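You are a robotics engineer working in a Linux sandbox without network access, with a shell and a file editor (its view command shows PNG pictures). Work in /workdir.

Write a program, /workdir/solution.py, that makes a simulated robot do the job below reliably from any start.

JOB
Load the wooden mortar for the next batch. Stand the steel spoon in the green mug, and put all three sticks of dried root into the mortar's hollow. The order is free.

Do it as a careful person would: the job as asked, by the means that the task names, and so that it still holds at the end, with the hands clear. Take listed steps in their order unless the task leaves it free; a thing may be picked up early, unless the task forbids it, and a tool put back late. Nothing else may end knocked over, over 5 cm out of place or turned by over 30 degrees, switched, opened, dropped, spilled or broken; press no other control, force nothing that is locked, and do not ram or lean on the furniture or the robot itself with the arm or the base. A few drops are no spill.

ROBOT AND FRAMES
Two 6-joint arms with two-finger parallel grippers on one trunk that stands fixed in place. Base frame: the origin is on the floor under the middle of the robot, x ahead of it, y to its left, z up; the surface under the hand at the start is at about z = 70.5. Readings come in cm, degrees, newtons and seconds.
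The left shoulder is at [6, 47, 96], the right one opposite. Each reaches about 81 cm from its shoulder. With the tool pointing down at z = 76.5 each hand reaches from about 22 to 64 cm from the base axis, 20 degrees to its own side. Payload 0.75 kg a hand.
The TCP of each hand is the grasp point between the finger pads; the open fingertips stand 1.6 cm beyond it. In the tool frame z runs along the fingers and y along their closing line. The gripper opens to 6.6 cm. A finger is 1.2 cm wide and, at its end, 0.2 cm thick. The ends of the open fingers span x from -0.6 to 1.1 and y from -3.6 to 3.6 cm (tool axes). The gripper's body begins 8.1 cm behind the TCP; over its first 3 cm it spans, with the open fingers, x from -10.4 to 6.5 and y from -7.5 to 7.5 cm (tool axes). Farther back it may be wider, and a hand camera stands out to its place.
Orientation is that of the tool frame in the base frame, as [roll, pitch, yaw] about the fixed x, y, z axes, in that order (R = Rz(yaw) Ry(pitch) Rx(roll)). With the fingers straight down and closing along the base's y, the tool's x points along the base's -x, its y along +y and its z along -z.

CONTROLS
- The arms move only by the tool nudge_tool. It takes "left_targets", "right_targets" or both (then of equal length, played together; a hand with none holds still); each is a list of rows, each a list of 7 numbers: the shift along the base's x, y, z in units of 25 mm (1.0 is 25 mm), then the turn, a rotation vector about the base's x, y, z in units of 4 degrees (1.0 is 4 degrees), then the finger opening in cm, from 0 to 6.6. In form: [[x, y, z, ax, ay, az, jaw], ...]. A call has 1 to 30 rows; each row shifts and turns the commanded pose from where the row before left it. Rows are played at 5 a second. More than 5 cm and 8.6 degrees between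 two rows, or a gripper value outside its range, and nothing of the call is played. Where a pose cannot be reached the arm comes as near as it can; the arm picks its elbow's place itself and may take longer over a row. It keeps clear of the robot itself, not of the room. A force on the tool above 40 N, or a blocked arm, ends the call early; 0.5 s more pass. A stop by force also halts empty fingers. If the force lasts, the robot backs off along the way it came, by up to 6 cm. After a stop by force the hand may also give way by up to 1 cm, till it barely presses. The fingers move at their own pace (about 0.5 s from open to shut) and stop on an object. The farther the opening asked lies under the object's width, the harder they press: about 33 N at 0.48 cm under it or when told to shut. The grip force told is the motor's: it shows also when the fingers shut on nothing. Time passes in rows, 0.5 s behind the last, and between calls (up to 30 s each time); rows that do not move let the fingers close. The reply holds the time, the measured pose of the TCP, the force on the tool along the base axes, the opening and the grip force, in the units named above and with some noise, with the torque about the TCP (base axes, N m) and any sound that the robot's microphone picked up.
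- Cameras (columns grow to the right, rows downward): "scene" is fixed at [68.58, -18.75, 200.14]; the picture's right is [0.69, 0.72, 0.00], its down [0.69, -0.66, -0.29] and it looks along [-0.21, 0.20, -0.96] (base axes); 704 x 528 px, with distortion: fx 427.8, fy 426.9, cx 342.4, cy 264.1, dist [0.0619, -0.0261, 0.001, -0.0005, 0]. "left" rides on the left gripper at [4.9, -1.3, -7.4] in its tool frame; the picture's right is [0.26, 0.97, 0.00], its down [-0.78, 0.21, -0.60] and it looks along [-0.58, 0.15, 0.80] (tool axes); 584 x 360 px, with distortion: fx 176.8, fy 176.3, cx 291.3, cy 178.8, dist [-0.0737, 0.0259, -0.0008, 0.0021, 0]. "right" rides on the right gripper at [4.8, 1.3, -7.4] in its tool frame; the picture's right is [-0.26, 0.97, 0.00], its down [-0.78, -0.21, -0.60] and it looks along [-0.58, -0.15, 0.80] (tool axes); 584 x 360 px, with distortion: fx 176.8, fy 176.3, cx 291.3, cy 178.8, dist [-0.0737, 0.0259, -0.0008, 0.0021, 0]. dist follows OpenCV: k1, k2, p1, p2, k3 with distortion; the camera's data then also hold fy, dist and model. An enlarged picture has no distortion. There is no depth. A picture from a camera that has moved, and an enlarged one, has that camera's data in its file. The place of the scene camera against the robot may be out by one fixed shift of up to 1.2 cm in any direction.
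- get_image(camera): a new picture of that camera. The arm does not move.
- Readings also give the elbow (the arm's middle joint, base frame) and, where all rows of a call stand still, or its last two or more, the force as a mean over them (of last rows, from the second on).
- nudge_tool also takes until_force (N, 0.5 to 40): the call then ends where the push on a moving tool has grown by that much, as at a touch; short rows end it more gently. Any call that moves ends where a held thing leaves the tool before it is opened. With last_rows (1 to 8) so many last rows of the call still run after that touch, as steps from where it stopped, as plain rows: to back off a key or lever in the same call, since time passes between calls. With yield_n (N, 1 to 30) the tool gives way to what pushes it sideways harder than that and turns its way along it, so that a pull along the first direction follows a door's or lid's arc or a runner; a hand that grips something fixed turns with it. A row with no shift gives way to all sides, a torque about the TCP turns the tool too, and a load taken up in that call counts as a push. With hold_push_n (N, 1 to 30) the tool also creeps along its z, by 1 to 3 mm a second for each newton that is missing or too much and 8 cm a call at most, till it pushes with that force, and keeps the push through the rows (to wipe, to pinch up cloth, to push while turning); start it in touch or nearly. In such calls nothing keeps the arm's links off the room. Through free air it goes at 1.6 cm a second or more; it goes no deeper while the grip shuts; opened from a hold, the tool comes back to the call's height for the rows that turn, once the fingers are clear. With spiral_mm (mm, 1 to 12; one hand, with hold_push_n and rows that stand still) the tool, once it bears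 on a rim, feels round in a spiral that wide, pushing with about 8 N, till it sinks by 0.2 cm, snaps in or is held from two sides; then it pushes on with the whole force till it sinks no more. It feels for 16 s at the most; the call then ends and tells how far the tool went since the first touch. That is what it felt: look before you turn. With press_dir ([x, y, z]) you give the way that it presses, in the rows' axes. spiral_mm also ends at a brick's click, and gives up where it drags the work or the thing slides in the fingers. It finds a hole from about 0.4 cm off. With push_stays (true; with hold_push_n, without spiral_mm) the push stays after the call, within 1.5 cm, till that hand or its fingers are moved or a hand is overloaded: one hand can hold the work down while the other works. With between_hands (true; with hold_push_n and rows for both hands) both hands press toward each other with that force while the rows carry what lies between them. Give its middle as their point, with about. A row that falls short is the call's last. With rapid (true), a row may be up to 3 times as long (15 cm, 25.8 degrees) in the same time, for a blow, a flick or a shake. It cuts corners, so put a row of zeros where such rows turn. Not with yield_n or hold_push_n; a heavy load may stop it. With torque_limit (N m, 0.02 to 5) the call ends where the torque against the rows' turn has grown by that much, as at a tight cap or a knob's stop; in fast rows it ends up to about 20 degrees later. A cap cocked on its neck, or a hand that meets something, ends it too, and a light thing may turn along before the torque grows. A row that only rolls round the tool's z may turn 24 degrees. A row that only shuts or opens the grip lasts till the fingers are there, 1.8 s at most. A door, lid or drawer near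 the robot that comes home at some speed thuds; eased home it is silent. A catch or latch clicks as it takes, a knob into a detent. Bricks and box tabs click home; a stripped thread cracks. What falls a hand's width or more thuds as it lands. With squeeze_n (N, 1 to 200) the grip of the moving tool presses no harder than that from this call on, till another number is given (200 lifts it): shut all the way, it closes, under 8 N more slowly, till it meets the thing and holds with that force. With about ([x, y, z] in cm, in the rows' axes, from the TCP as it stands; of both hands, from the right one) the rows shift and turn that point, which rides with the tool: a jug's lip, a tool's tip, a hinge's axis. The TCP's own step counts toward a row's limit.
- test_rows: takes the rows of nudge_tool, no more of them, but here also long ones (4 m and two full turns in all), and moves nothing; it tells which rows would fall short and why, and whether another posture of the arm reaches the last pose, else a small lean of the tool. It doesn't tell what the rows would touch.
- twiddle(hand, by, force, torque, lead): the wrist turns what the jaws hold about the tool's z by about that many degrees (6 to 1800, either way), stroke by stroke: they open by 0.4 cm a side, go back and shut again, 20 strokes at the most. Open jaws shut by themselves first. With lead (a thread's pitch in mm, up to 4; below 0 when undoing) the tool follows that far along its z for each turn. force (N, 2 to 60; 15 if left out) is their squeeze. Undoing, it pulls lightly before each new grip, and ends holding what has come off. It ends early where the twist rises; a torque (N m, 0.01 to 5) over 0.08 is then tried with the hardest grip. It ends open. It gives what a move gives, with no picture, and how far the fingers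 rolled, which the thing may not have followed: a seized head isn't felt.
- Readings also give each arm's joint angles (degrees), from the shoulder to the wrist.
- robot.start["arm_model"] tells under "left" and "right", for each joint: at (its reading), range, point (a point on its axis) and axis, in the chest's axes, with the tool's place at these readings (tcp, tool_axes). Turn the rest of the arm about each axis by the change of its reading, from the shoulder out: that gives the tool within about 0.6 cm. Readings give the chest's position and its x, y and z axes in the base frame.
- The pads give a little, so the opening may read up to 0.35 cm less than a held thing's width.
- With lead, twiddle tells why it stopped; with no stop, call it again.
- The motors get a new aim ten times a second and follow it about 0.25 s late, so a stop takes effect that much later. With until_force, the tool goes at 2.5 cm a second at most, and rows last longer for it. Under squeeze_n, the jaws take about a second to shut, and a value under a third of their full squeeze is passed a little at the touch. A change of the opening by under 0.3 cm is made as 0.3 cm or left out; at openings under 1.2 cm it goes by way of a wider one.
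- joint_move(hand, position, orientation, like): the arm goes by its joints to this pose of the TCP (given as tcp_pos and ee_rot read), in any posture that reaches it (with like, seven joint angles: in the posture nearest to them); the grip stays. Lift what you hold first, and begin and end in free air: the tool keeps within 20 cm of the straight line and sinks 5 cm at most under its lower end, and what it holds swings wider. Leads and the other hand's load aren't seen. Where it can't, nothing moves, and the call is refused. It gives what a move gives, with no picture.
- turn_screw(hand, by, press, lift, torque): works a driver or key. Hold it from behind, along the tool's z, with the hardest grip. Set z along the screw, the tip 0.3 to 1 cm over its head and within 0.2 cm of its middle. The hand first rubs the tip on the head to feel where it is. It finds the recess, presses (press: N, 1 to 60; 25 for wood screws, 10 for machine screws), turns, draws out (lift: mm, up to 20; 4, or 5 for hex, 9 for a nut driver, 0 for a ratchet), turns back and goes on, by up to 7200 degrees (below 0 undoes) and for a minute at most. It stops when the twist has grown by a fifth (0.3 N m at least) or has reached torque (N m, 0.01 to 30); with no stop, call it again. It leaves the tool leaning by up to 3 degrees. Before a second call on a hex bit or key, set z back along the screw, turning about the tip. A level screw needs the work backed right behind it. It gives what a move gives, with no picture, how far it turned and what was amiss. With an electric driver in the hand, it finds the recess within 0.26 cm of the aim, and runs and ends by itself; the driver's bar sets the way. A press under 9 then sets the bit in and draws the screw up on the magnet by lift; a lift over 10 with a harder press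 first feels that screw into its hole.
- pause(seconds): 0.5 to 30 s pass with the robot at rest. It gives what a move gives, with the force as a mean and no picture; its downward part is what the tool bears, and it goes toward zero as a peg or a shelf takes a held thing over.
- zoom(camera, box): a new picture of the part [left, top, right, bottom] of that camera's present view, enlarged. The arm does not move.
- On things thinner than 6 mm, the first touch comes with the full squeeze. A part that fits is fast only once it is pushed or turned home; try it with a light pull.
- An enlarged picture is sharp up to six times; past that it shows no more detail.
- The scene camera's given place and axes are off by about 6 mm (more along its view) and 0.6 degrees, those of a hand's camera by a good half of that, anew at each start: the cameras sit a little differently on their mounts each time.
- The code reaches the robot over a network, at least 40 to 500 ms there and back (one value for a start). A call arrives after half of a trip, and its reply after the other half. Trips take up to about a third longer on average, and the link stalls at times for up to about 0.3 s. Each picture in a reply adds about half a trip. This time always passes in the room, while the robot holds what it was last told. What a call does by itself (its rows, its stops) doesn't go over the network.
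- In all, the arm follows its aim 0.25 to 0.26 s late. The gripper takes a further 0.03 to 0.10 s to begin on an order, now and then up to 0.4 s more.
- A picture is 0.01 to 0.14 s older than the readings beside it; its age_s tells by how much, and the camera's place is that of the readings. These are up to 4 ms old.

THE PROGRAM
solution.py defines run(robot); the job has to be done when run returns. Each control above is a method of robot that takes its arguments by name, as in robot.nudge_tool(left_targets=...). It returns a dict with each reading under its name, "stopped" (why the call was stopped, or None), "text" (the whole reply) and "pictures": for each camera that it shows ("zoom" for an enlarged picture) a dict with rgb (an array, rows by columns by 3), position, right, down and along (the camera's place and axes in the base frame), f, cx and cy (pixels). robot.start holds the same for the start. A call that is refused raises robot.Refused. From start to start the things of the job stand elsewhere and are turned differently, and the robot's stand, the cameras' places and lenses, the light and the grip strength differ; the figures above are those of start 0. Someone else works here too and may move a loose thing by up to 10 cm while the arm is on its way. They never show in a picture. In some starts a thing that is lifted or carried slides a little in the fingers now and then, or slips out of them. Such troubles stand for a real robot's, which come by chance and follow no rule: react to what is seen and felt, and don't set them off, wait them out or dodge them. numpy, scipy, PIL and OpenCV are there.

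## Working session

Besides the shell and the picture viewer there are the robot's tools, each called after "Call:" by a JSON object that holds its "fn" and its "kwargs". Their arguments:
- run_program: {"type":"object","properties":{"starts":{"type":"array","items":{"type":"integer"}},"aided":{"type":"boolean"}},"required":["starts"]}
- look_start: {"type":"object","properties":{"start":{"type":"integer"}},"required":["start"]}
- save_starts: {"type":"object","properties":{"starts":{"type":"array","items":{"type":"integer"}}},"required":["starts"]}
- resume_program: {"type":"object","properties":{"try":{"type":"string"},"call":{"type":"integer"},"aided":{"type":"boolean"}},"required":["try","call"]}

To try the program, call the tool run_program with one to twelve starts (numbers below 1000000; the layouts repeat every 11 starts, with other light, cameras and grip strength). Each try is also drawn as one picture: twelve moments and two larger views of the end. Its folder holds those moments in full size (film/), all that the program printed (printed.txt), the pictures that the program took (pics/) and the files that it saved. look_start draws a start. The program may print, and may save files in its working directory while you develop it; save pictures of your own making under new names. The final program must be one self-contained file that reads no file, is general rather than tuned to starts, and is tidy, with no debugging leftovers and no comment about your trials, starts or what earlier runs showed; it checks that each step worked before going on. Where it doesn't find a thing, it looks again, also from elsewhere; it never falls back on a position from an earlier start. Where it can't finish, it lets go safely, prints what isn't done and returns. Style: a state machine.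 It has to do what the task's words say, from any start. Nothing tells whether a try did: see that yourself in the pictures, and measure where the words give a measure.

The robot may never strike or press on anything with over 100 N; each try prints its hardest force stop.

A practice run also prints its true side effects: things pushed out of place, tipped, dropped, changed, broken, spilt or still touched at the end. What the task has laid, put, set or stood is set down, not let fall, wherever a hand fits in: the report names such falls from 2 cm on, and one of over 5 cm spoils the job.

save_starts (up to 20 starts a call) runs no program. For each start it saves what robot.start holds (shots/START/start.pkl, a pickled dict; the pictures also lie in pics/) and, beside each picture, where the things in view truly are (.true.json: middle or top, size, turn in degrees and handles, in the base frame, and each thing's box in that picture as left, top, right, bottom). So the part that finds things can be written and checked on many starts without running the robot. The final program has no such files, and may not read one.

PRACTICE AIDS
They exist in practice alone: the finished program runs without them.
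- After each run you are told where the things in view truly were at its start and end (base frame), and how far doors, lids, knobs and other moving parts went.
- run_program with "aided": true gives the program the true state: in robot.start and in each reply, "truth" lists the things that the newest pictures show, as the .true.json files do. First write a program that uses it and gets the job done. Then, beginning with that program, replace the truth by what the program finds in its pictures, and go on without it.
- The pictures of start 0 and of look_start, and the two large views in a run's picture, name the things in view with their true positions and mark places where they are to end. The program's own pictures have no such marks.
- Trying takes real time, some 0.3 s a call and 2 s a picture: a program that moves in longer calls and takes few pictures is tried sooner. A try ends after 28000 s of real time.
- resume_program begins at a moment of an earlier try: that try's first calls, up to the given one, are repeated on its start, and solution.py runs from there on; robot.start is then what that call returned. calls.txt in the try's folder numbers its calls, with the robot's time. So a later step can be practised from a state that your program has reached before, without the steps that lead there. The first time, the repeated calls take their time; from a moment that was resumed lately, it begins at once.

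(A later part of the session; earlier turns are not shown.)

```bash
cd /workdir; cat dev/parts/d_find.py
```

```text
# ------------------------------------------------------------------------------------ shapes

MORTAR_HALF = np.array([18.0, 11.6])
MORTAR_TOP = 83.0
HOLLOW = 9.6
MUG_RADIUS, MUG_TOP, MUG_FLOOR, MUG_HANDLE = 3.9, 80.0, 71.2, 7.7
STICK_HALF = np.array([4.9, 1.5, 1.15])
LARGEST_PATCH = 85.0  # a tan patch of more square cm is no stick, nor two of them
TUBS = ((10.6, 90.2), (16.5, 80.5))  # radius and height of the rims of the pail and the basin
# The spoon from the end of its handle to the tip of its bowl: station, half width, height.
SPOON = np.array([[-9.45, 0.0, -0.48], [-9.3, 0.35, -0.5], [-8.5, 0.65, -0.58], [-7.0, 0.63, -0.57],
                  [-5.0, 0.57, -0.38], [-3.0, 0.46, -0.12], [-1.0, 0.36, 0.17], [1.0, 0.27, 0.47],
                  [2.3, 0.3, 0.58], [3.3, 0.47, 0.28], [3.7, 1.04, 0.2], [4.5, 1.65, 0.08], [5.5, 1.97, -0.03],
                  [6.5, 2.0, -0.06], [7.5, 1.77, -0.02], [8.5, 1.32, 0.02], [9.1, 0.85, 0.05], [9.45, 0.0, 0.06]])
SPOON_RISE, SPOON_SUPPORT, HANDLE_SUPPORT = 0.9, 0.5, 0.42


class Outline:
    """Evenly spaced points along lines; crosswise adds weight to the parts that run along y."""

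    def __init__(self, lines, spacing, crosswise=0.0):
        points, along = [], []
        for line in lines:
            run = np.concatenate([[0.0], np.cumsum(norm(np.diff(line, axis=0)))])
            at = np.linspace(0, run[-1], round(run[-1] / spacing) + 1)
            ends = np.column_stack([np.interp(at, run, values) for values in line.T])
            points.append((ends[1:] + ends[:-1]) / 2)
            along.append(unit(np.diff(ends, axis=0)))
        self.points, self.along = np.vstack(points), np.vstack(along)
        self.weight = 1 + crosswise * np.abs(self.along[:, 1])
        self.weight /= self.weight.sum()


def circle(radius, count=72):
    angles = np.linspace(0, 2 * np.pi, count)
    return np.column_stack([radius * np.cos(angles), radius * np.sin(angles), np.zeros(count)])


def rectangle(half):
    return np.array([[1, 1, 0], [-1, 1, 0], [-1, -1, 0], [1, -1, 0], [1, 1, 0]]) * [half[0], half[1], 0.0]


HOLLOW_OUTLINE = Outline([circle(HOLLOW)], 0.8)
BLOCK_OUTLINE = Outline([rectangle(MORTAR_HALF - [0.3, 0.5])], 1.0)
MUG_OUTLINE = Outline([circle(MUG_RADIUS - 0.1)], 0.5)
SPOON_OUTLINE = Outline([np.vstack([SPOON, SPOON[-2::-1] * [1, -1, 1]])], 0.4, 2.0)
HANDLE_OUTLINE = Outline([np.vstack([SPOON[7::-1], SPOON[1:8] * [1, -1, 1]])], 0.4, 2.0)


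# ------------------------------------------------------------------------------------ finding

def edges(rgb, valid, blur=0.8):
    """Edges as complex numbers: twice the angle of the edge's normal, and a strength that levels off at 1."""
    smooth = cv2.GaussianBlur(np.sqrt(rgb.astype(np.float32)), (0, 0), blur)
    slope = cv2.Sobel(smooth, -1, 1, 0, scale=0.125) + 1j * cv2.Sobel(smooth, -1, 0, 1, scale=0.125)
    doubled = (slope * slope).mean(axis=2)
    return doubled / (np.abs(doubled) + 0.04) * cv2.erode(valid.astype(np.uint8), np.ones((5, 5), np.uint8))


def tan(rgb, valid=None):
    """1 for the colour of the roots, 0 for wood, steel, cloth and table."""
    red, green, blue = np.moveaxis(rgb, -1, 0)
    warmth = np.minimum(red, 1.25 * green) - np.maximum(blue, 2.5 * green - 1.6 * red)
    return np.clip(10 * warmth / (red + 40) - 0.9, 0, 1)


def green(rgb, valid=None):
    return np.clip(8 * (rgb[..., 1] - np.maximum(rgb[..., 0], rgb[..., 2])) / (rgb[..., 1] + 25) - 0.4, 0, 1)


def red(rgb, valid=None):
    return np.clip(8 * (rgb[..., 0] - 2 * np.maximum(rgb[..., 1], rgb[..., 2])) / (rgb[..., 0] + 40), 0, 1)


def bright(rgb, valid):
    """1 for what is as bright as a root against the dark hollow, 0 for the hollow and the powder in it."""
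    light = rgb[..., 0] + rgb[..., 1] - 0.6 * rgb[..., 2]
    dark, brightest = np.percentile(light[valid] if valid.any() else light, [25, 96])
    return np.clip(5 * light / max(brightest, 5.2 * dark, 1.0) - 2.5, 0, 1)


def sample(image, pixels, how=cv2.INTER_LINEAR):
    flat = pixels.reshape(-1, pixels.shape[-2], 2).astype(np.float32)
    return cv2.remap(image, flat, None, how).reshape(pixels.shape[:-1] + image.shape[2:])


def behind_mortar(mortar, eye, points):
    """Which of the points the mortar's wood hides from the eye."""
    local = inverse(mortar)
    start, ray = apply(local, eye), (points - eye) @ local[:3, :3].T + 1e-6
    low, high = np.append(-MORTAR_HALF, TABLE - MORTAR_TOP), np.append(MORTAR_HALF, -0.3)
    first, second = (low - start) / ray, (high - start) / ray
    enter, leave = np.minimum(first, second).max(-1), np.maximum(first, second).min(-1)
    in_hollow = (norm(start + enter[..., None] * ray) < HOLLOW - 0.5) & (norm(start + ray) < HOLLOW)
    return (enter < leave) & (enter < 1) & (leave > 0) & ~in_hollow


def around(frame, radius):
    return frame[:2, 3] - radius, frame[:2, 3] + radius


class Plane:
    """A level grid onto which pictures are drawn; columns run along x, rows along y."""

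    def __init__(self, area, height, step):
        self.step = step
        x, y = np.meshgrid(*(np.arange(low, high, step) for low, high in zip(*area)))
        self.points = np.stack([x, y, np.full_like(x, height)], -1)

    def fused(self, views, feature, mortar=None):
        """Mean of a feature over the pictures, and how much of a view of each cell they give."""
        total, seen = 0.0, 0.0
        for view in views:
            pixels = view.project(self.points)
            ray = view.eye - self.points
            steep = ray[..., 2] / norm(ray)
            valid = sample(view.free, pixels, cv2.INTER_NEAREST) > 0
            if mortar is not None:
                valid &= ~behind_mortar(mortar, view.eye, self.points)
            weight = valid * np.clip(2.5 * steep - 0.75, 0.0, 1.0)
            total = total + feature(sample(view.colours(), pixels), valid) * weight
            seen = seen + weight
        return total / np.maximum(seen, 0.3), seen

    def under_stick(self, frame, margin):
        return (np.abs(apply(inverse(frame), self.points)[..., :2]) < STICK_HALF[:2] + margin).all(-1)

    def peaks(self, scores, yaws, count, apart):
        """Best poses in a stack of score maps, one map for each yaw."""
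        best, which, found = scores.max(axis=0), scores.argmax(axis=0), []
        for _ in range(count):
            cell = np.unravel_index(best.argmax(), best.shape)
            found.append((float(best[cell]), pose(self.points[cell], rot(2, yaws[which[cell]]))))
            best[norm(self.points - self.points[cell]) < apart] = -1e3
        return found

    def outline_scores(self, field, outline, yaws):
        """How well the edges follow an outline, for each place and yaw."""
        half = math.ceil(norm(outline.points).max() / self.step) + 1
        parts = [cv2.GaussianBlur(part.astype(np.float32), (0, 0), 1.0) for part in (field.real, field.imag)]
        scores = []
        for yaw in yaws:
            points, along = outline.points @ rot(2, yaw).T, outline.along @ rot(2, yaw).T
            cells = np.round(points[:, :2] / self.step).astype(int) + half
            kernel = np.zeros((2 * half + 1,) * 2, np.complex64)
            np.add.at(kernel, (cells[:, 1], cells[:, 0]), -(along[:, 0] + 1j * along[:, 1])**2 * outline.weight)
            scores.append(sum(cv2.filter2D(part, -1, np.ascontiguousarray(weights), borderType=cv2.BORDER_CONSTANT)
                              for part, weights in zip(parts, (kernel.real, kernel.imag))))
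        return np.array(scores)

    def bar_scores(self, field, seen, yaws, in_view=0.8):
        """How much fuller a stick's footprint is than the band around it, for each place and yaw."""
        half = math.ceil(7.0 / self.step)
        cells = np.stack(np.meshgrid(*[np.arange(-half, half + 1) * self.step] * 2), -1)
        seen = np.clip(seen / 0.3, 0, 1).astype(np.float32)

        def mean(mask, least):
            total, share = (cv2.filter2D(part, -1, (mask / mask.sum()).astype(np.float32), borderType=cv2.BORDER_CONSTANT)
                            for part in (field.astype(np.float32), seen))
            return total / np.maximum(share, least)

        scores = []
        for yaw in yaws:
            gap = (np.abs(cells @ rot(2, yaw)[:2, :2]) - STICK_HALF[:2]).max(-1)
            band = np.clip(gap / 0.4, 0, 1) * np.clip((1.4 - gap) / 0.4, 0, 1)
            scores.append(mean(np.clip(0.5 - gap / 0.4, 0, 1), in_view) - mean(band, 0.6))
        return np.array(scores)


def edge_support(outline, frames, views, blur):
    """For each pose, the mean strength of the edges that lie along the outline in the pictures."""
    points = spread_out(frames, outline.points)
    along = outline.along @ frames[0, :3, :3].T
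    total, seen = 0.0, 0.0
    for view in views:
        first = view.project(points[0])
        visible = sample(view.free, first, cv2.INTER_NEAREST) * outline.weight
        if visible.sum() > 0.2:
            dx, dy = unit(view.project(points[0] + 0.05 * along) - first).T
            wanted = np.column_stack([dy * dy - dx * dx, -2 * dx * dy]) * visible[:, None]
            total = total + (sample(view.edges(blur), view.project(points)) * wanted).sum(axis=(1, 2))
            seen += visible.sum()
    return total / max(seen, 0.45) + np.zeros(len(frames))


def refine(score, frame, spread, rounds=10, count=90):
    """The pose near frame with the best score; spread gives the shifts and turns to try, in its own axes."""
    random = np.random.default_rng(0)
    free = np.flatnonzero(spread)
    scale = np.array(spread, float)[free]
    mean, cover = np.zeros(len(free)), np.eye(len(free))
    for done in np.linspace(0, 1, rounds):
        tries = np.vstack([mean, random.multivariate_normal(mean, cover, count)])
        steps = np.zeros((len(tries), 6))
        steps[:, free] = tries * scale
        frames = np.tile(np.eye(4), (len(tries), 1, 1))
        frames[:, :3, :3], frames[:, :3, 3] = turn_of(steps[:, 3:]), steps[:, :3]
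        frames = frame @ frames
        scores = score(frames, 2.0 if done < 0.35 else 0.7)
        elite = tries[np.argsort(-scores + 0.002 * (tries**2).sum(1))[:count // 6]]
        mean, cover = elite.mean(axis=0), 0.3 * cover + 0.8 * np.atleast_2d(np.cov(elite.T))
    return float(scores[0]), frames[0]


def fit_outline(outline, frame, views, spread):
    return refine(lambda frames, blur: edge_support(outline, frames, views, blur), frame, spread)


def find_ring(views, outline, area, height, step):
    """Support and pose of the likeliest level rings of that size, the best first."""
    plane = Plane(area, height, step)
    scores = plane.outline_scores(plane.fused(views, edges)[0], outline, [0.0])
    return sorted((fit_outline(outline, frame, views, (step, step, 0.3 * (len(views) > 2), 0, 0, 0))
                   for _, frame in plane.peaks(scores, [0.0], 3, 2.0)), key=lambda fit: -fit[0])


def find_mortar(views, area, known=None):
    """The middle of the mortar's top, with x along the block; a known mortar that has not moved keeps its yaw."""
    support, hollow = find_ring(views, HOLLOW_OUTLINE, area, MORTAR_TOP - 0.4, 0.25)[0]
    dbg('hollow', support, hollow[:3, 3])
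    if support < 0.45:
        return None
    centre = np.append(hollow[:2, 3], MORTAR_TOP)
    if known is not None and norm(centre - known[:3, 3]) < 1.5:
        return pose(centre, known[:3, :3])
    plane, yaws = Plane(around(hollow, 24), MORTAR_TOP - 0.4, 0.25), np.arange(0, 180, 3.0)
    scores = plane.outline_scores(plane.fused(views, edges)[0], BLOCK_OUTLINE, yaws)
    block = plane.peaks(scores - (norm(plane.points - centre) > 1.5), yaws, 1, 1.0)[0][1]
    return pose(centre, fit_outline(BLOCK_OUTLINE, block, views, (0.3, 0.3, 0, 0, 0, 2))[1][:3, :3])


def balance_colours(arm, views, mortar):
    """Set the camera's gains so that the mortar's bare wood looks grey."""
    points = apply(mortar, [(x, y, 0) for x in (-16, -14, -12, 12, 14, 16) for y in range(-8, 9, 2)])
    colours = []
    for view in views:
        pixels = view.project(points[None])
        if view.arm is arm:
            colours += list(sample(view.rgb, pixels)[sample(view.free, pixels, cv2.INTER_NEAREST) > 0])
    if len(colours) > 20:
        colours = np.array(colours, np.float32) + 1
        arm.white = 160 / np.median(colours[:, 1]) * np.median(colours[:, 1:2] / colours, axis=0)


def find_mug(views, area):
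    """The middle of the mug's rim, with x toward the handle."""
    for support, rim in find_ring(views, MUG_OUTLINE, area, MUG_TOP, 0.2):
        plane = Plane(around(rim, 9), MUG_TOP - 2.5, 0.25)
        glaze = ndimage.gaussian_filter(plane.fused(views, green)[0], 2)
        away = (plane.points - rim[:3, 3])[..., :2]
        dbg('mug', support, rim[:3, 3], glaze.sum() * plane.step**2)
        if support > 0.5 and glaze.sum() * plane.step**2 > 2.0:
            handle = np.argmax(glaze * (np.abs(norm(away) - MUG_HANDLE + 1.2) < 0.5))
            return pose(np.append(rim[:2, 3], MUG_TOP), rot(2, heading(away.reshape(-1, 2)[handle])))
    return None


def mug_is_at(view, mug):
    """Whether a picture from close by, which may show only part of the rim, has the mug at that place."""
    support, rim = fit_outline(MUG_OUTLINE, mug, [view], (0.5, 0.5, 0.3, 0, 0, 0))
    dbg('rim', support, (rim - mug)[:3, 3])
    return support > 0.5 and norm((rim - mug)[:2, 3]) < 2.0


def find_tubs(views):
    """Rim and radius of the pail and the basin that stand behind the work."""
    tubs = []
    for radius, height in TUBS:
        support, rim = find_ring(views, Outline([circle(radius)], 1.0), ((30, -85), (105, 85)), height, 0.5)[0]
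        if support > 0.45:
            tubs.append((rim[:3, 3], radius))
    return tubs


def find_spoon(views, area, floor, mortar=None):
    """Support and pose of the likeliest spoon that lies on a level surface, bowl up or down."""
    plane, yaws = Plane(area, floor + SPOON_RISE, 0.2), np.arange(0, 360, 3.0)
    scores = plane.outline_scores(plane.fused(views, edges, mortar)[0], SPOON_OUTLINE, yaws)
    spread = (0.4, 0.3, 0.3 * (len(views) > 1), 8, 1.5, 2)
    fits = [fit_outline(SPOON_OUTLINE, frame @ pose(turn=rot(0, roll)), views, spread)
            for _, frame in plane.peaks(scores, yaws, 2, 2.0) for roll in (0, 180)]
    dbg('spoon', floor, np.array([fit[0] for fit in fits]))
    return max(fits, key=lambda fit: fit[0])


def find_sticks(views, area, floor, mortar):
    """Poses of the sticks that lie on the table, or on the mortar's top, the clearest first."""
    plane, yaws = Plane(area, floor + 1.5, 0.2), np.arange(0, 180, 4.0)
    field, seen = plane.fused(views, tan, mortar if floor == TABLE else None)
    if floor != TABLE:
        local = apply(inverse(mortar), plane.points)[..., :2]
        field *= (np.abs(local) < MORTAR_HALF + 3).all(-1) & (norm(local) > HOLLOW - 1)
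    # The brush is tan as well, but it is larger and has a red tip.
    patches = ndimage.label(field > 0.4)[0]
    painted = ndimage.binary_dilation(ndimage.binary_erosion(plane.fused(views, red)[0] > 0.5), iterations=6)
    large = np.flatnonzero(np.bincount(patches.ravel()) * plane.step**2 > LARGEST_PATCH)
    field[np.isin(patches, [*patches[painted], *large]) & (patches > 0)] = 0
    found = []
    while len(found) < 3:
        score, frame = plane.peaks(plane.bar_scores(field, seen, yaws), yaws, 1, 1.0)[0]
        dbg('stick', floor, score, frame[:2, 3], heading(frame[:, 0]))
        if score < 0.5:
            break
        found.append(shifted(frame, UP * (STICK_HALF[2] - 1.5)))
        field[plane.under_stick(frame, 0.6)] = 0
    return found


def find_leaning_spoon(views, outline, frames):
    """Support and pose of the likeliest spoon near one of many widely different poses."""
    rough = np.array([edge_support(outline, frame[None], views, 2.0)[0] for frame in frames])
    fits = [fit_outline(outline, frames[index], views, (0.4, 0.4, 0.4, 12, 3, 3)) for index in np.argsort(-rough)[:4]]
    dbg('leaning', np.array([fit[0] for fit in fits]))
    return max(fits, key=lambda fit: fit[0])


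def spoons_in_mug(mug, yaws, leans, spins):
    """Poses of the spoon with its bowl's tip on the mug's floor and its handle leaning toward the rim."""
    floor = np.append(mug[:2, 3], MUG_FLOOR)
    return np.array([pose(floor, rot(2, yaw)) @ pose((4.2 * math.tan(math.radians(lean)), 0, 0), rot(1, 90 - lean) @ rot(0, spin))
                     @ pose((-SPOON[-1, 0], 0, 0)) for yaw in yaws for lean in leans for spin in spins])


def spoon_stands(views, mug):
    """Whether the spoon's handle sticks out of the mug."""
    frames = spoons_in_mug(mug, range(0, 360, 6), (24, 30, 36), (0, 180))
    return find_leaning_spoon(views, HANDLE_OUTLINE, frames)[0] > HANDLE_SUPPORT


def find_laid_stick(views, mortar, known):
    """Pose of a stick in the hollow, other than the known ones, or None. There the sticks are the brightest things."""
    best, yaws = (0.0, None), np.arange(0, 180, 4.0)
    for height in (76.8, 78.2, 79.6):
        plane = Plane(around(mortar, HOLLOW + 2), height, 0.2)
        field, seen = plane.fused(views, bright, mortar)
        for frame in known:
            hidden = plane.under_stick(frame, 0.4)
            field[hidden] = seen[hidden] = 0
        best = max(best, plane.peaks(plane.bar_scores(field, seen, yaws, 0.6), yaws, 1, 1.0)[0], key=lambda fit: fit[0])
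    dbg('laid', best[0], best[1] is not None and (best[1][:3, 3], heading(best[1][:, 0])))
    return best[1] if best[0] > 0.35 else None


def stick_is_laid(views, mortar, frame):
    plane = Plane(around(mortar, HOLLOW + 2), frame[2, 3] + STICK_HALF[2], 0.2)
    dbg('still laid', plane.fused(views, bright, mortar)[0][plane.under_stick(frame, 0.0)].mean())
    return plane.fused(views, bright, mortar)[0][plane.under_stick(frame, 0.0)].mean() > 0.25
```

```bash
cd /workdir; cat dev/parts/e_world.py dev/parts/f_plan.py
```

```text
# -------------------------------------------------------------------------------------- room

WORK_AREA = np.array([18.0, -74.0]), np.array([84.0, 64.0])
STICKS = 3
STAND = pose((-4.0, 0.0, 43.0)), np.array([21.0, 60.0, 40.0])
# Rail, motor, bracket, camera and wrist in the right tool's axes: lowest and highest corner.
HAND_BOXES = (((-1.8, -7.5, -10.2), (1.8, 7.5, -7.8)), ((-6.5, -2.2, -13.5), (2.0, 2.2, -9.8)),
              ((-11.0, -2.2, -14.0), (-6.5, 2.2, -9.8)), ((3.5, 0.3, -9.5), (6.4, 2.5, -7.3)),
              ((-3.5, -2.5, -22.0), (1.3, 2.5, -13.5)))


def box_distance(local, half):
    gap = np.abs(local) - half
    return norm(np.maximum(gap, 0)) + np.minimum(gap.max(-1), 0)


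def post_distance(points, top, radius):
    gap = np.stack([norm(points[..., :2] - top[:2]) - radius, points[..., 2] - top[2]], -1)
    return norm(np.maximum(gap, 0)) + np.minimum(gap.max(-1), 0)


def rod_distance(points, start, end, radius):
    along = np.clip((points - start) @ (end - start) / ((end - start) @ (end - start)), 0, 1)
    return norm(points - start - along[..., None] * (end - start)) - radius


def mortar_distance(local):
    return np.maximum(box_distance(local + 10 * UP, np.append(MORTAR_HALF, 10.0)), HOLLOW - norm(local - 0.3 * UP))


def mug_distance(local, with_spoon):
    if with_spoon:
        return post_distance(local, 10 * UP, 9.5)
    handle = box_distance(local - [4.0, 0, -5.5], [MUG_HANDLE - 4.0, 0.8, 4.5])
    return np.minimum(post_distance(local, np.zeros(3), MUG_RADIUS), handle)


@functools.cache
def hand_points(sign, jaw):
    """Points on the hand in the tool's axes, but for the fingertips, and the room that each needs."""
    fingers = []
    for z in (0.6, -0.4, -1.5, -2.5, -3.6, -5.2, -6.5):
        low, high, inner, outer = (np.interp(-z, -FINGER_SECTIONS[:, 0], values) for values in FINGER_SECTIONS.T[1:])
        fingers += [(x, side * (jaw / 2 + y), z) for side in (-1, 1) for x in (low, high) for y in (inner, outer)]
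    body = [point for low, high in HAND_BOXES for point in itertools.product(
        *(np.linspace(a, b, 2 + int((b - a) / 3.1)) for a, b in zip(low, high)))]
    points = np.vstack([fingers, body]) * [1, sign, 1]
    return points, np.interp(-points[:, 2], [-0.6, 6.0], [0.3, 1.0])


class World:
    """What is known of the things on the table."""

    def __init__(self):
        self.mortar = self.mug = self.spoon = None
        self.standing = False
        self.tubs, self.sticks, self.laid, self.failed_grips = [], [], [], []

    def undone(self):
        parts = [] if self.standing else ["the spoon does not stand in the mug"]
        return parts + [f"only {len(self.laid)} of the sticks are in the hollow"] * (len(self.laid) < STICKS)

    def take_stock(self, views):
        """Find all things anew in the pictures of a survey; tells whether none is missing."""
        if not self.see_mortar(views, WORK_AREA):
            return False
        for arm in {view.arm for view in views}:
            balance_colours(arm, views, self.mortar)
        self.mug, self.tubs = find_mug(views, WORK_AREA), find_tubs(views)
        self.standing = self.mug is not None and spoon_stands(views, self.mug)
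        self.spoon = None if self.standing else self.lying_spoon(views)
        self.sticks = [Stick(frame, floor) for floor, area in ((MORTAR_TOP, around(self.mortar, 28)), (TABLE, WORK_AREA))
                       for frame in find_sticks(views, area, floor, self.mortar)]
        rest = max(0, STICKS - len(self.sticks))
        self.laid = [stick for stick in self.laid if stick_is_laid(views, self.mortar, stick.frame)][:rest]
        while len(self.laid) < rest:
            frame = find_laid_stick(views, self.mortar, [stick.frame for stick in self.laid])
            if frame is None:
                break
            self.laid.append(self.stick_in_hollow(frame))
        return self.mug is not None and bool(self.standing or self.spoon) and len(self.sticks + self.laid) >= STICKS

    def see_mortar(self, views, area):
        found = find_mortar(views, area, self.mortar)
        if found is not None:
            for stick in self.laid:
                stick.frame = shifted(stick.frame, (found - self.mortar)[:3, 3])
            self.mortar = found
        return found is not None

    def see_mug(self, views, area):
        """A single picture shows the handle poorly, so a mug that has not moved keeps its yaw."""
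        found = find_mug(views, area)
        if found is not None:
            self.mug = pose(found[:3, 3], (self.mug if norm((found - self.mug)[:3, 3]) < 1.5 else found)[:3, :3])
        return found is not None

    def stick_in_hollow(self, frame):
        """A stick at that place in the hollow, as low as what is there lets it lie."""
        above = pose(np.append(frame[:2, 3], MORTAR_TOP), rot(2, heading(frame[:, 0])))
        rest = self.lowered(above[None], Stick.points, None, 0.6)[0]
        return Stick(rest, rest[2, 3] - STICK_HALF[2])

    def lying_spoon(self, views):
        for floor, area in ((MORTAR_TOP, around(self.mortar, 30)), (TABLE, WORK_AREA)):
            support, frame = find_spoon(views, area, floor, self.mortar)
            if support > SPOON_SUPPORT:
                return Spoon(frame, floor)
        return None

    def obstacles(self, but):
        """Middle, radius and distance function of everything except the thing named by but."""
        yield STAND[0], 65.0, lambda points: box_distance(apply(inverse(STAND[0]), points), STAND[1])
        for top, radius in self.tubs:
            yield pose(top), radius + 1.5, lambda points: post_distance(points, top + UP, radius + 1.5)
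        if self.mortar is not None:
            yield self.mortar, 22.0, lambda points: mortar_distance(apply(inverse(self.mortar), points))
        if self.mug is not None:
            yield self.mug, 9.0, lambda points: mug_distance(apply(inverse(self.mug), points), self.standing)
        for thing in [self.spoon, *self.sticks, *self.laid]:
            if thing and thing is not but:
                yield thing.frame, 10.0, thing.distance

    def distance(self, points, but=None):
        """Distance of points from the table and from what is on it, up to some cm."""
        flat = points.reshape(-1, 3)
        nearest, low, high = points[..., 2] - TABLE, flat[:, :2].min(axis=0), flat[:, :2].max(axis=0)
        for frame, radius, distance in self.obstacles(but):
            if norm(frame[:2, 3] - np.clip(frame[:2, 3], low, high)) < radius + 5:
                nearest = np.minimum(nearest, distance(points))
        return nearest

    def clearance(self, arm, tools, jaws, but=None):
        """For each tool pose, the room that the hand has beyond what it needs; that of the fingers counts most."""
        shapes = [hand_points(arm.sign, round(float(jaw), 1)) for jaw in np.broadcast_to(jaws, len(tools))]
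        points, needed = np.array([shape[0] for shape in shapes]), shapes[0][1]
        room = self.distance(spread_out(tools, points), but) - needed
        return (room * np.interp(-points[0, :, 2], [-0.6, 4.0], [4.0, 1.0])).min(axis=1)

    def peril(self, points):
        """How bad it would be to lose a load at the points: high up, toward the table's front edge, or over the hollow."""
        away = points - self.mortar[:3, 3]
        return (0.15 * np.maximum(0, away[:, 2] - 6) + 0.25 * np.maximum(0, -away[:, 0] - 4)
                + 0.3 * np.clip(HOLLOW + 4 - norm(away[:, :2]), 0, 4))

    def lowered(self, frames, points, but, overlap=0.0):
        """The poses let down until the points rest on something."""
        frames = frames.copy()
        for _ in range(12):
            frames[:, 2, 3] -= self.distance(spread_out(frames, points), but).min(axis=1) + overlap
        return frames


# ------------------------------------------------------------------------------------- things

@dataclass
class Grip:
    """A way to hold a thing: the tool's pose in the thing's level frame, and the opening to come in with."""
    tool: np.ndarray
    jaw: float
    cost: float


class Thing:
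    """Something to be carried that lies on a level surface; x runs along it."""

    def __init__(self, frame, floor):
        self.frame, self.floor = frame, floor

    def is_held(self, arm):
        return self.widths[0] < arm.width < self.widths[1]

    @property
    def level(self):
        return pose(self.frame[:3, 3], rot(2, heading(self.frame[:, 0])))

    def grip(self, station, turn, jaw, cost):
        """The grip with the thing's middle line between the pads and the fingertips just off the surface."""
        tips = np.vstack([(FINGER[0] + [0, self.width / 2, 0]) * [1, side, 1] for side in (-1, 1)])
        height = self.floor + self.tip_gap - (tips @ turn[2]).min() - self.frame[2, 3]
        beside = self.pinch_point(station) - turn[:, 0] * FINGERTIP[0]
        return Grip(pose(beside + turn[:, 2] * (height - beside[2]) / turn[2, 2], turn), jaw, cost)

    def entry(self, tool, jaw):
        """The pose for the open fingers: higher by as much as the lower finger sinks when they open."""
        return shifted(tool, UP * abs(tool[2, 1]) * (jaw - self.width) / 2)

    def resting_places(self, world):
        """Poses on the flat ends of the mortar's top, where the other hand can take over."""
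        face = rot(0, 180 * (self.frame[2, 2] < 0))
        frames = np.array([world.mortar @ pose((side * x, y, self.rise), rot(2, yaw + turn) @ face)
                           for side in (-1, 1) for x, y, yaw in self.end_places for turn in (0, 180)])
        return frames[world.distance(spread_out(frames, self.points) + 1.5 * UP, self).min(axis=1) > 1.2]


class Stick(Thing):
    name = "stick of root"
    width, widths = 2.7, (1.5, 4.0)
    reach, rise, tip_gap = 6.0, STICK_HALF[2], 0.25
    end_places = [(14.0, y, 90) for y in (-5.5, -3, 0, 3, 5.5)] + [(12.5, 7, 135), (12.5, -7, 45), (11.5, 8.5, 0), (11.5, -8.5, 0)]
    points = np.array([(x, y, z) for x in np.linspace(-4.8, 4.8, 7) for y, z in ((-1.4, -0.5), (-0.6, -1.15), (0.6, -1.15), (1.4, -0.5))])

    def distance(self, points):
        return box_distance(apply(inverse(self.frame), points), STICK_HALF - 0.8) - 0.8

    def pinch_point(self, station):
        return np.array([station, 0.0, 0.0])

    def grips(self):
        return [self.grip(station, hand_turn(facing, pitch, roll), jaw,
                          0.06 * station**2 + 0.01 * abs(pitch) + 0.05 * abs(roll) + 0.3 * (6.0 - jaw))
                for station in (-3.0, -1.5, 0.0, 1.5, 3.0) for facing in (0, 180) for pitch in (-28, -14, 0, 14, 24, 34)
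                for roll in (-30, -20, -10, 0, 10, 20, 30) for jaw in (6.0, 4.4)]

    def goals(self, world):
        """Resting poses in the hollow, and their cost: the farther a stick could still slide down, the worse."""
        frames = np.array([pose(world.mortar[:3, 3], rot(2, yaw)) @ pose((x, y, 2.0)) for yaw in range(0, 360, 12)
                           for x in (-2.0, -1.0, 0.0, 1.0, 2.0) for y in (-4.0, -3.0, -1.5, 0.0, 1.5, 3.0, 4.0)])
        frames = world.lowered(frames, self.points, self)
        rise = frames[:, 2, 3] - frames[:, 2, 3].min()
        return frames[rise < 1.6], 0.8 * rise[rise < 1.6]

    def seen_again(self, view, world, radius):
        """The stick's pose in a new picture; its neighbours are put right too where they have moved."""
        found = find_sticks([view], around(self.frame, radius + 8), self.floor, world.mortar)
        known = [stick for stick in world.sticks if stick.floor == self.floor]
        apart = np.array([[min(norm((frame - stick.frame)[:3, 3]), 13.0) for frame in found] for stick in known])
        own = None
        for i, j in zip(*linear_sum_assignment(np.sqrt(apart))):
            frame = found[j] @ pose(turn=rot(2, 180 * (found[j][:3, 0] @ known[i].frame[:3, 0] < 0)))
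            if known[i] is self and apart[i, j] < 13.0:
                own = frame
            elif 2.5 < apart[i, j] < 13.0:
                known[i].frame = frame
        return own


class Spoon(Thing):
    name = "spoon"
    width, widths = 0.8, (0.08, 1.6)
    reach, rise, tip_gap = 9.0, SPOON_RISE, -0.15
    end_places = [(13.8, y, 90) for y in (-1.0, 0.0, 1.0)]
    points = np.vstack([SPOON[::2], SPOON[::2] * [1, -1, 1], [[6.3, 0, -0.9]]])

    def distance(self, points):
        handle, neck, bowl = apply(self.frame, [[-9.0, 0, -0.3], [5.5, 0, 0], [7.5, 0, 0]])
        return np.minimum(rod_distance(points, handle, neck, 0.7), rod_distance(points, neck, bowl, 2.0))

    def pinch_point(self, station):
        """Where the arched handle will be once the first finger has rocked the spoon level."""
        height = self.frame[2, :3] @ [station, 0.0, np.interp(station, SPOON[:, 0], SPOON[:, 2])]
        return np.array([station, 0.7 * self.frame[2, 1] * (self.frame[2, 2] > 0), height])

    def grips(self):
        """Leaning toward the handle's end spares the wrist later; facing that end, the camera sees the bowl."""
        return [self.grip(station, hand_turn(facing, lean if facing == 0 else -lean, roll), 3.6,
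                          0.02 * abs(lean - 34) + 0.05 * abs(roll) + 1.0 * (facing == 0) + 0.5 * abs(station + 2))
                for station in (-2.0, -3.0) for facing in (0, 180) for lean in (-10, 0, 10, 18, 26, 34) for roll in (-15, 0, 15)]

    def goals(self, world):
        """Poses in the mug with the bowl's tip on its floor, leaning as the spoon will when let go."""
        frames = spoons_in_mug(world.mug, range(0, 360, 10), (19, 24), (0, 180))
        return frames, 5.0 * (frames[:, 2, 0] - frames[:, 2, 0].min())

    def seen_again(self, view, world, radius):
        support, frame = fit_outline(SPOON_OUTLINE, self.frame, [view], (0.4, 0.4, 0, 4, 0, 2))
        dbg('again', support, apply(inverse(self.frame), frame[:3, 3]))
        if support < SPOON_SUPPORT + 0.1:
            support, frame = max((support, frame), find_spoon([view], around(self.frame, radius + 10), self.floor, world.mortar),
                                 key=lambda fit: fit[0])
        return frame if support > SPOON_SUPPORT else None


# ---------------------------------------------------------------------------------- planning

HIGHEST_COST, RELAY_COST = 4.5, 1.6


@dataclass
class Plan:
    """Which arm takes a thing how, and whether it only brings it nearer for the other arm."""
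    arm: Arm
    grip: Grip = None
    relay: bool = False
    cost: float = math.inf


def raised(arm, tool, by):
    """The pose higher by so much, drawn toward the shoulder where the arm's reach demands it."""
    inward = unit((arm.shoulder - tool[:3, 3]) * [1, 1, 0])
    for pull in np.arange(0, 0.35 * by + 0.1, 0.5):
        higher = shifted(tool, UP * by + inward * pull)
        if arm.solve(higher) is not None:
            return higher
    return None


def ranked(world, arm, thing, tools, jaws, costs):
    """Yield cost and index of the tool poses that are free and within reach, the best first."""
    spare = arm.upper + arm.fore - norm(tools[:, :3, 3] - tools[:, :3, 2] * arm.hand - arm.shoulder)
    costs = costs + np.where(spare > 1.0, 0.15 * np.maximum(0, 4.0 - spare), np.inf)
    order, waiting = np.argsort(costs)[:np.isfinite(costs).sum()], []
    for first in range(0, len(order), 24):
        batch = order[first:first + 24]
        for index, room in zip(batch, world.clearance(arm, tools[batch], np.broadcast_to(jaws, len(tools))[batch], thing)):
            q = arm.solve(tools[index]) if room > 0 else None
            if q is not None and q[4] > LEAST_WRIST_BEND + 8 and raised(arm, tools[index], 9.0) is not None:
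                heapq.heappush(waiting, (costs[index] + 0.7 * max(0, 1.5 - room) + 0.002 * abs(q[5]), index))
        while waiting and (first + 24 >= len(order) or waiting[0][0] <= costs[order[first + 24]]):
            yield heapq.heappop(waiting)


def picks(world, arm, thing, grips):
    """Like ranked, for grips; those that resemble one that has failed come later."""
    tools = np.array([thing.entry(thing.level @ grip.tool, grip.jaw) for grip in grips])
    costs = np.array([grip.cost for grip in grips])
    for failed in world.failed_grips:
        costs += 0.8 * np.exp(-norm(tools[:, :3, 3] - failed[:3, 3]) / 3 - 2 * norm(tools[:, :3, 2] - failed[:3, 2]))
    return ranked(world, arm, thing, tools, [grip.jaw for grip in grips], costs)


def best_place(world, arm, thing, hold, goals):
    """Cost and tool pose for the best of the goals; hold is the tool's pose in the thing's frame."""
    frames, costs = goals
    for cost, index in ranked(world, arm, thing, frames @ hold, thing.width + 1.4, costs):
        return cost, frames[index] @ hold
    return math.inf, None


def best_plan(world, arm, thing, goals, relay=False):
    best, grips = Plan(arm), thing.grips()
    for cost, index in picks(world, arm, thing, grips):
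        if cost >= best.cost or cost > HIGHEST_COST:
            break
        cost += best_place(world, arm, thing, inverse(thing.frame) @ thing.level @ grips[index].tool, goals)[0]
        if cost < best.cost:
            best = Plan(arm, grips[index], relay, cost)
    return best


def relay_goals(world, taker, thing):
    """The places on the mortar's top from which the other arm can finish, and what that costs."""
    frames = thing.resting_places(world)
    goals, laid = thing.goals(world), type(thing)(frames[0], MORTAR_TOP)
    costs = np.full(len(frames), np.inf)
    for grip in sorted(laid.grips(), key=lambda grip: grip.cost)[:30]:
        hold = inverse(laid.frame) @ laid.level @ grip.tool
        finish = best_place(world, taker, thing, hold, goals)[0]
        for cost, index in ranked(world, taker, thing, frames @ hold, grip.jaw, np.full(len(frames), grip.cost + finish)):
            costs[index] = min(costs[index], cost)
    return frames, costs


def make_plan(world, robot, thing):
    """The best way to bring a thing to its goal, by one arm if that is not too tight; None if there is none."""
    goals = thing.goals(world)
    plan = min((best_plan(world, arm, thing, goals) for arm in robot.arms), key=lambda plan: plan.cost)
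    for arm in robot.arms:
        if plan.cost > 2 * RELAY_COST and next(picks(world, arm, thing, thing.grips()), None):
            relay = best_plan(world, arm, thing, relay_goals(world, robot.other(arm), thing), relay=True)
            plan = relay if relay.cost + RELAY_COST < plan.cost else plan
    return plan if plan.grip else None
```

```bash
cd /workdir; cat dev/parts/g_move.py dev/parts/h_job.py
```

```text
# ------------------------------------------------------------------------------------- moving

BLOCKED = 1.2  # a hand that stays so far behind its way has met something
BEARING = 12.0  # an upward force, in N, that friction does not explain


class Mover:
    """Moves the arms around the things that the world knows of."""

    def __init__(self, robot, world):
        self.robot, self.world = robot, world
        self.lookouts = []

    def room(self, arm, tools):
        """Room left by the hand and its load at each of the poses."""
        thing, hold = arm.load or (None, None)
        room = self.world.clearance(arm, tools, max(arm.jaw, arm.width), thing)
        if thing:
            carried = spread_out(tools @ inverse(hold), thing.points)
            room = np.minimum(room, self.world.distance(carried, thing).min(axis=1))
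        other = self.robot.other(arm)
        elbow, wrist, tool = other.chain(other.q)
        hand = spread_out(tools, hand_points(arm.sign, OPEN)[0])
        apart = np.minimum(rod_distance(hand, elbow, wrist, 6.0), rod_distance(hand, wrist, tool[:3, 3], 8.0))
        return np.minimum(room, apart.min(axis=1))

    def route(self, arm, goal, step):
        """Joint angles along a way to the goal: straight if there is room, else over the things."""
        for height in (0, 86, 89, 93, 98, 104, 112):
            corners = [raised(arm, tool, max(0.0, height - tool[2, 3])) for tool in (arm.tool, goal)]
            corners[0] = arm.tool if height <= arm.tool[2, 3] else corners[0]
            if any(corner is None for corner in corners):
                continue
            up = [arm.q] if height <= arm.tool[2, 3] else arm.line(arm.q, corners[0], min(step, 2.0))
            down = arm.line(arm.solve(corners[1]), goal, min(step, 2.0))
            if not up or not down:
                continue
            for over in (arm.line(up[-1], corners[1], step), arm.sweep(up[-1], arm.solve(corners[1]), step)):
                if over:
                    tools = np.array([arm.forward(q) for q in [up[-1], *over]])
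                    room = self.room(arm, tools)
                    wanted = [max(room[end], 0.0 if height else -9.0) - 0.2 + 0.2 * norm(tools[:, :3, 3] - tools[end, :3, 3])
                              for end in (0, -1)]
                    if (room >= np.minimum(np.minimum(*wanted), 2.0)).all():
                        return up + over + down
        raise Trouble(f"the {arm.name} arm finds no free way")

    def run(self, paths, jaw=None):
        stopped = self.robot.follow(paths, jaw)
        if stopped:
            raise Trouble(stopped)
        for arm in paths:
            if arm.load and not arm.load[0].is_held(arm):
                raise Trouble(f"the {arm.load[0].name} has left the fingers")

    def travel(self, arm, goal, jaw=None):
        if goal is None:
            raise Trouble(f"the {arm.name} arm cannot reach where it has to go")
        self.run({arm: self.route(arm, goal, 2.5 if arm.load else 4.0)}, jaw)
        dbg('travel', arm.name, *difference(arm.tool, goal), arm.width)

    def straight(self, arm, goal, step=1.0, jaw=None):
        """Move in a straight line; returns how far off the goal the tool has come to rest."""
        path = arm.line(arm.q, goal, step) if goal is not None else None
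        if path is None:
            raise Trouble(f"the {arm.name} arm cannot move on in a straight line")
        self.run({arm: path}, jaw)
        dbg('straight', arm.name, *difference(arm.tool, goal), 'F', arm.force, arm.width)
        return norm(difference(arm.tool, goal)[0])

    def settle(self, arm, goal, tolerance):
        """Take out what friction has left of the way, but do not press on what the hand touches."""
        for _ in range(2):
            if norm(difference(arm.tool, goal)[0]) > tolerance and arm.force[2] < BEARING:
                self.straight(arm, goal)

    def descend(self, arm, goal, step):
        if self.straight(arm, goal, step) > BLOCKED:
            raise Trouble(f"something is in the way of the {arm.name} hand")

    def grip(self, arm, jaw, tool=None):
        """Move the fingers, and the tool a little with them. A thing that shifts between them ends a call early."""
        for _ in range(3):
            path = arm.line(arm.q, tool, 0.2) if tool is not None else None
            aims = arm.aims(path) if path else [arm.aim] * 3
            stopped = self.robot.play({arm: [(aim, jaw) for aim in aims]})
            if not stopped:
                return
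        raise Trouble(stopped)

    def withdraw(self, arm):
        """Open the fingers, draw them back along themselves and rise clear of the things."""
        arm.load = None
        self.grip(arm, min(OPEN, max(arm.width + 1.4, 3.2)))
        back = shifted(arm.tool, -4.0 * arm.tool[:3, 2])
        free = arm.line(arm.q, back, 1.0) and self.room(arm, back[None])[0] > min(0.0, self.room(arm, arm.tool[None])[0])
        self.straight(arm, back if free else raised(arm, arm.tool, 3.5))
        self.straight(arm, raised(arm, arm.tool, 6.0), 2.0, OPEN)

    def viewpoint(self, arm, points, near):
        """A free pose, not far from the pose near, from which the camera sees the points well and in a new way."""
        middle, eye = points.mean(axis=0), inverse(arm.view.tool)[:3, 3]
        turns = [near[:3, :3]] + [hand_turn(heading(middle - arm.shoulder) + yaw, pitch)
                                  for yaw in range(-120, 121, 30) for pitch in (-15, 0, 15, 30, 45)]
        sights = np.array([distance * rot(0, sideways) @ rot(1, -forward) @ UP for distance in (17, 20, 24, 28, 33)
                           for sideways in range(-50, 51, 10) for forward in (0, 8, 16, 28)])
        tools = np.repeat([pose(turn=turn) for turn in turns], len(sights), axis=0)
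        tools[:, :3, 3] = np.vstack([middle - (eye + sights) @ turn.T for turn in turns])
        local = (points - tools[:, None, :3, 3]) @ tools[:, :3, :3]
        free = arm.view.beside_hand(arm.width if arm.load else OPEN, arm.load)
        free = cv2.erode(free, np.ones((21, 21), np.uint8), borderValue=0)
        hidden = 1 - sample(free, arm.view.pixels_of_hand(local), cv2.INTER_NEAREST).mean(axis=1)
        slant = 1 - unit(spread_out(tools, eye[None])[:, 0] - middle)[:, 2]
        costs = (4.0 * hidden**1.5 + 2.0 * slant + 4.0 * slant**2
                 + 0.07 * norm(tools[:, :3, 3] - near[:3, 3]) + 0.006 * norm(vector_of(tools[:, :3, :3] @ near[:3, :3].T)))
        if arm.load:
            costs += self.world.peril(tools[:, :3, 3])
        for lookout in self.lookouts:
            costs += np.exp(-norm(tools[:, :3, 3] - lookout[:3, 3]) / 4)
        for index in np.argsort(costs):
            if arm.solve(tools[index], spare=1.5) is not None and self.room(arm, tools[index][None])[0] > 1.5:
                dbg('viewpoint', costs[index], tools[index][:3, 3], tools[index][:3, 2])
                return tools[index]
        return None

    def look(self, arm, middle, radius, near):
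        """Take a picture of what lies within the radius."""
        lookout = self.viewpoint(arm, middle + circle(radius, 25)[1:], near)
        self.travel(arm, lookout, None if arm.load else OPEN)
        self.lookouts.append(lookout)
        return self.robot.picture(arm)


# ---------------------------------------------------------------------------------------- job

MOST_STEPS, MOST_TROUBLES = 200, 14
# Places from which the hands look over the table, left and right together: x, y, z, yaw, pitch.
SURVEY = (((36, 42, 106, 0, 0), (38, -46, 108, 0, 0)),
          ((32, 16, 110, 0, 0), (42, -38, 98, -20, 15)),
          ((46, 12, 104, 0, 14), (34, -36, 104, 70, 10)),
          ((36, 2, 103, -40, 20), (44, -36, 108, 0, -5)),
          ((42, 32, 108, 10, 25), (30, -18, 110, 0, 0)),
          ((40, 32, 97, -80, 0), (48, -16, 106, 10, 16)),
          ((36, 34, 95, 0, 0), (36, -4, 105, 40, 12)))
SEARCH = (((50, 44, 100, 20, 5), (50, -50, 100, -20, 5)),
          ((54, 24, 100, -20, 5), (56, -30, 100, 20, 8)),
          ((50, 12, 100, -70, 15), (28, -40, 98, 0, -12)),
          ((28, 20, 98, -20, -12), (50, -20, 100, 70, 15)),
          ((30, 40, 98, 0, -12), (28, -16, 98, 20, -12)))


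def station(place):
    return pose(place[:3], hand_turn(*place[3:]))


class Job:
    """The state machine: each state does one step, checks it and returns the next state.

    survey (-> search) -> choose -> approach -> grasp -> carry -> lower -> release -> inspect -> choose ...
    A step that fails leads to recover. The job ends when a survey shows nothing left to do.
    """

    def __init__(self, link):
        self.robot, self.world = Robot(link), World()
        self.mover = Mover(self.robot, self.world)
        self.arm = self.thing = self.plan = self.goal = None
        self.views, self.calibrated, self.just_surveyed = [], False, False
        self.troubles = self.setbacks = 0

    def run(self):
        state = self.survey
        for _ in range(MOST_STEPS):
            try:
                dbg('==', state.__name__)
                state = state()
            except (Trouble, self.robot.link.Refused) as trouble:
                print(f"{state.__name__}: {trouble}")
                dbg('TROUBLE', trouble)
                self.troubles += 1
                state = self.recover if self.troubles <= MOST_TROUBLES + 3 else None
            if state is None:
                break
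        print("Not done: " + "; ".join(self.world.undone()) if self.world.undone() else "Done.")

    # -- looking round

    def park(self, arm):
        home = station(SURVEY[0][self.robot.arms.index(arm)])
        if norm(difference(arm.tool, home)[0]) > 3:
            self.mover.travel(arm, home, OPEN)

    def tour(self, places):
        """Take pictures from the places; tells whether all pictures together show every thing."""
        arms = self.robot.arms
        for pair in places:
            self.mover.run({arm: arm.sweep(arm.q, arm.solve(station(place)), 4.0) for arm, place in zip(arms, pair)}, OPEN)
            self.views += [self.robot.picture(arm) for arm in arms]
        self.just_surveyed = True
        if not self.calibrated:
            self.calibrated = calibrate(arms, self.views) > (0.85 if places is SURVEY else 0.5)
        return self.calibrated and self.world.take_stock(self.views)

    def survey(self):
        if self.arm:
            self.park(self.arm)
        self.views = []
        return self.choose if self.tour(SURVEY) else self.search

    def search(self):
        self.tour(SEARCH)
        return self.choose if self.world.mortar is not None else None

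    def choose(self):
        """The spoon first, as it lies over the hollow; then the sticks, the farthest first."""
        world = self.world
        things = [world.spoon] * (world.spoon is not None and world.mug is not None)
        if len(world.laid) < STICKS:
            things += sorted(world.sticks, key=lambda stick: (-stick.floor, -norm((stick.frame - world.mortar)[:2, 3])))
        for thing in things if self.troubles < MOST_TROUBLES else ():
            plan = make_plan(world, self.robot, thing)
            if plan:
                dbg('plan', thing.name, thing.frame[:3, 3], plan.arm.name, plan.relay, plan.cost, plan.grip.tool[:3, 2])
                self.arm, self.thing, self.plan = plan.arm, thing, plan
                self.just_surveyed, self.setbacks = False, 0
                return self.approach
        return None if self.just_surveyed else self.survey

    # -- taking

    def entry(self):
        return self.thing.entry(self.thing.level @ self.plan.grip.tool, self.plan.grip.jaw)

    def still_there(self, view, radius):
        """Find the thing anew; tells whether the plan for it still holds."""
        frame = self.thing.seen_again(view, self.world, radius)
        if frame is None:
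            raise Trouble(f"the {self.thing.name} is no longer where it was")
        shift, turn = difference(self.thing.frame, frame)
        dbg('seen', shift, turn)
        self.thing.frame = frame
        room = self.world.clearance(self.arm, self.entry()[None], self.plan.grip.jaw, self.thing)[0]
        return norm(shift) < 1.5 and abs(turn[2]) < 12 and room > -0.6 and self.arm.solve(self.entry()) is not None

    def approach(self):
        self.park(self.robot.other(self.arm))
        view = self.mover.look(self.arm, self.thing.frame[:3, 3], self.thing.reach, shifted(self.entry(), 10 * UP))
        return self.grasp if self.still_there(view, 12) else self.choose

    def grasp(self):
        arm, thing, grip, mover = self.arm, self.thing, self.plan.grip, self.mover
        mover.travel(arm, raised(arm, self.entry(), 4.0), OPEN)
        if not self.still_there(self.robot.picture(arm), 6):
            return self.choose
        entry, tool = self.entry(), thing.level @ grip.tool
        self.world.failed_grips.append(entry)
        mover.straight(arm, raised(arm, entry, 2.2), jaw=grip.jaw)
        mover.settle(arm, raised(arm, entry, 2.2), 0.5)
        mover.descend(arm, entry, 0.6)
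        mover.settle(arm, entry, 0.4)
        if entry[2, 3] > tool[2, 3] + 0.1:
            mover.grip(arm, thing.width + 0.7, thing.entry(tool, thing.width + 0.2))
        mover.grip(arm, 0.0)
        dbg('width', arm.width, arm.force, difference(arm.tool, tool)[0])
        if not thing.is_held(arm):
            raise Trouble(f"the fingers have missed the {thing.name}")
        across = tool[:3, 1] * (tool[:3, 1] @ (tool - arm.tool)[:3, 3])
        arm.load = thing, inverse(thing.frame) @ shifted(arm.tool, across)
        mover.straight(arm, raised(arm, arm.tool, 4.0))
        self.world.failed_grips.pop()
        return self.carry

    # -- bringing

    @property
    def to_mug(self):
        return isinstance(self.thing, Spoon) and not self.plan.relay

    def find_goal(self):
        """The tool's pose for setting the load down. Where this arm cannot finish after all, the other takes over."""
        arm, world = self.arm, self.world
        for self.plan.relay in (True,) if self.plan.relay else (False, True):
            goals = relay_goals(world, self.robot.other(arm), self.thing) if self.plan.relay else self.thing.goals(world)
            cost, tool = best_place(world, arm, self.thing, arm.load[1], goals)
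            if tool is not None:
                dbg('goal', cost, tool[:3, 3], tool[:3, 2])
                return tool
        raise Trouble(f"there is no way to set the {self.thing.name} down")

    def carry(self):
        """Bring the load to where the camera sees its goal, and see that the goal has not moved."""
        arm, world = self.arm, self.world
        near = self.find_goal()
        site = world.mug if self.to_mug else world.mortar
        near[2, 3] = MORTAR_TOP + 7
        view = self.mover.look(arm, site[:3, 3], MUG_RADIUS + 1 if self.to_mug else HOLLOW, near)
        seen = (world.see_mug if self.to_mug else world.see_mortar)([view], around(site, 22))
        if not seen:
            raise Trouble(f"the {'mug' if self.to_mug else 'mortar'} is no longer where it was")
        shift = difference(site, world.mug if self.to_mug else world.mortar)[0]
        dbg('site moved', shift)
        return self.lower if norm(shift) < 1.5 else self.carry

    def lower(self):
        arm, mover, goal = self.arm, self.mover, self.find_goal()
        height = 11.0 if self.to_mug else 4.0
        mover.travel(arm, raised(arm, goal, height))
        mover.settle(arm, raised(arm, goal, height), 0.4)
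        if self.to_mug:
            mover.descend(arm, raised(arm, goal, 6.0), 0.8)
        mover.descend(arm, raised(arm, goal, 2.0), 0.8)
        mover.straight(arm, goal, 0.5)
        if self.to_mug and not mug_is_at(self.robot.picture(arm), self.world.mug):
            raise Trouble("the mug is not around the spoon")
        return self.release

    def release(self):
        arm, thing, world = self.arm, self.thing, self.world
        thing.frame, thing.floor = arm.tool @ inverse(arm.load[1]), MORTAR_TOP
        if self.to_mug:
            world.spoon, world.standing = None, True
        self.mover.withdraw(arm)
        return self.choose if self.plan.relay else self.inspect

    def inspect(self):
        """See that the thing has stayed where it was put."""
        arm, world = self.arm, self.world
        if self.to_mug:
            view = self.mover.look(arm, world.mug[:3, 3] + 3 * UP, 7.0, shifted(arm.tool, 5 * UP))
            arrived = world.see_mug([view], around(world.mug, 12)) and spoon_stands([view], world.mug)
        else:
            world.sticks.remove(self.thing)
            view = self.mover.look(arm, self.thing.frame[:3, 3], self.thing.reach, arm.tool)
            arrived = stick_is_laid([view], world.mortar, self.thing.frame)
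            world.laid += [world.stick_in_hollow(self.thing.frame)] * bool(arrived)
        if not arrived:
            raise Trouble(f"the {self.thing.name} is not seen where it was put")
        self.mover.lookouts.clear()
        return self.choose

    # -- after trouble

    def recover(self):
        """Get clear. What is still held is tried again, or else put back; the rest is looked for anew."""
        arm = self.arm
        self.robot.pause(0.5)
        if arm is None:
            return self.survey
        if not (arm.load and self.thing.is_held(arm)):
            if arm.tool[2, 3] < MORTAR_TOP + 6:
                self.mover.withdraw(arm)
            arm.load = None
            return self.survey
        self.setbacks += 1
        clear = raised(arm, arm.tool, max(0.0, MORTAR_TOP + 10 - arm.tool[2, 3]))
        if self.setbacks < 5 and clear is not None:
            self.mover.straight(arm, clear)
        if self.setbacks < 3 and self.troubles < MOST_TROUBLES:
            return self.carry
        return self.put_back

    def put_back(self):
        """Set the load down on the mortar's top, or else where it came from."""
        arm, thing = self.arm, self.thing
        frames = thing.resting_places(self.world)
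        tool = best_place(self.world, arm, thing, arm.load[1], (frames, np.zeros(len(frames))))[1]
        tool = thing.frame @ arm.load[1] if tool is None else tool
        self.mover.travel(arm, raised(arm, tool, 4.0))
        self.mover.straight(arm, tool, 0.5)
        self.mover.withdraw(arm)
        return self.survey


def run(robot):
    Job(robot).run()
```

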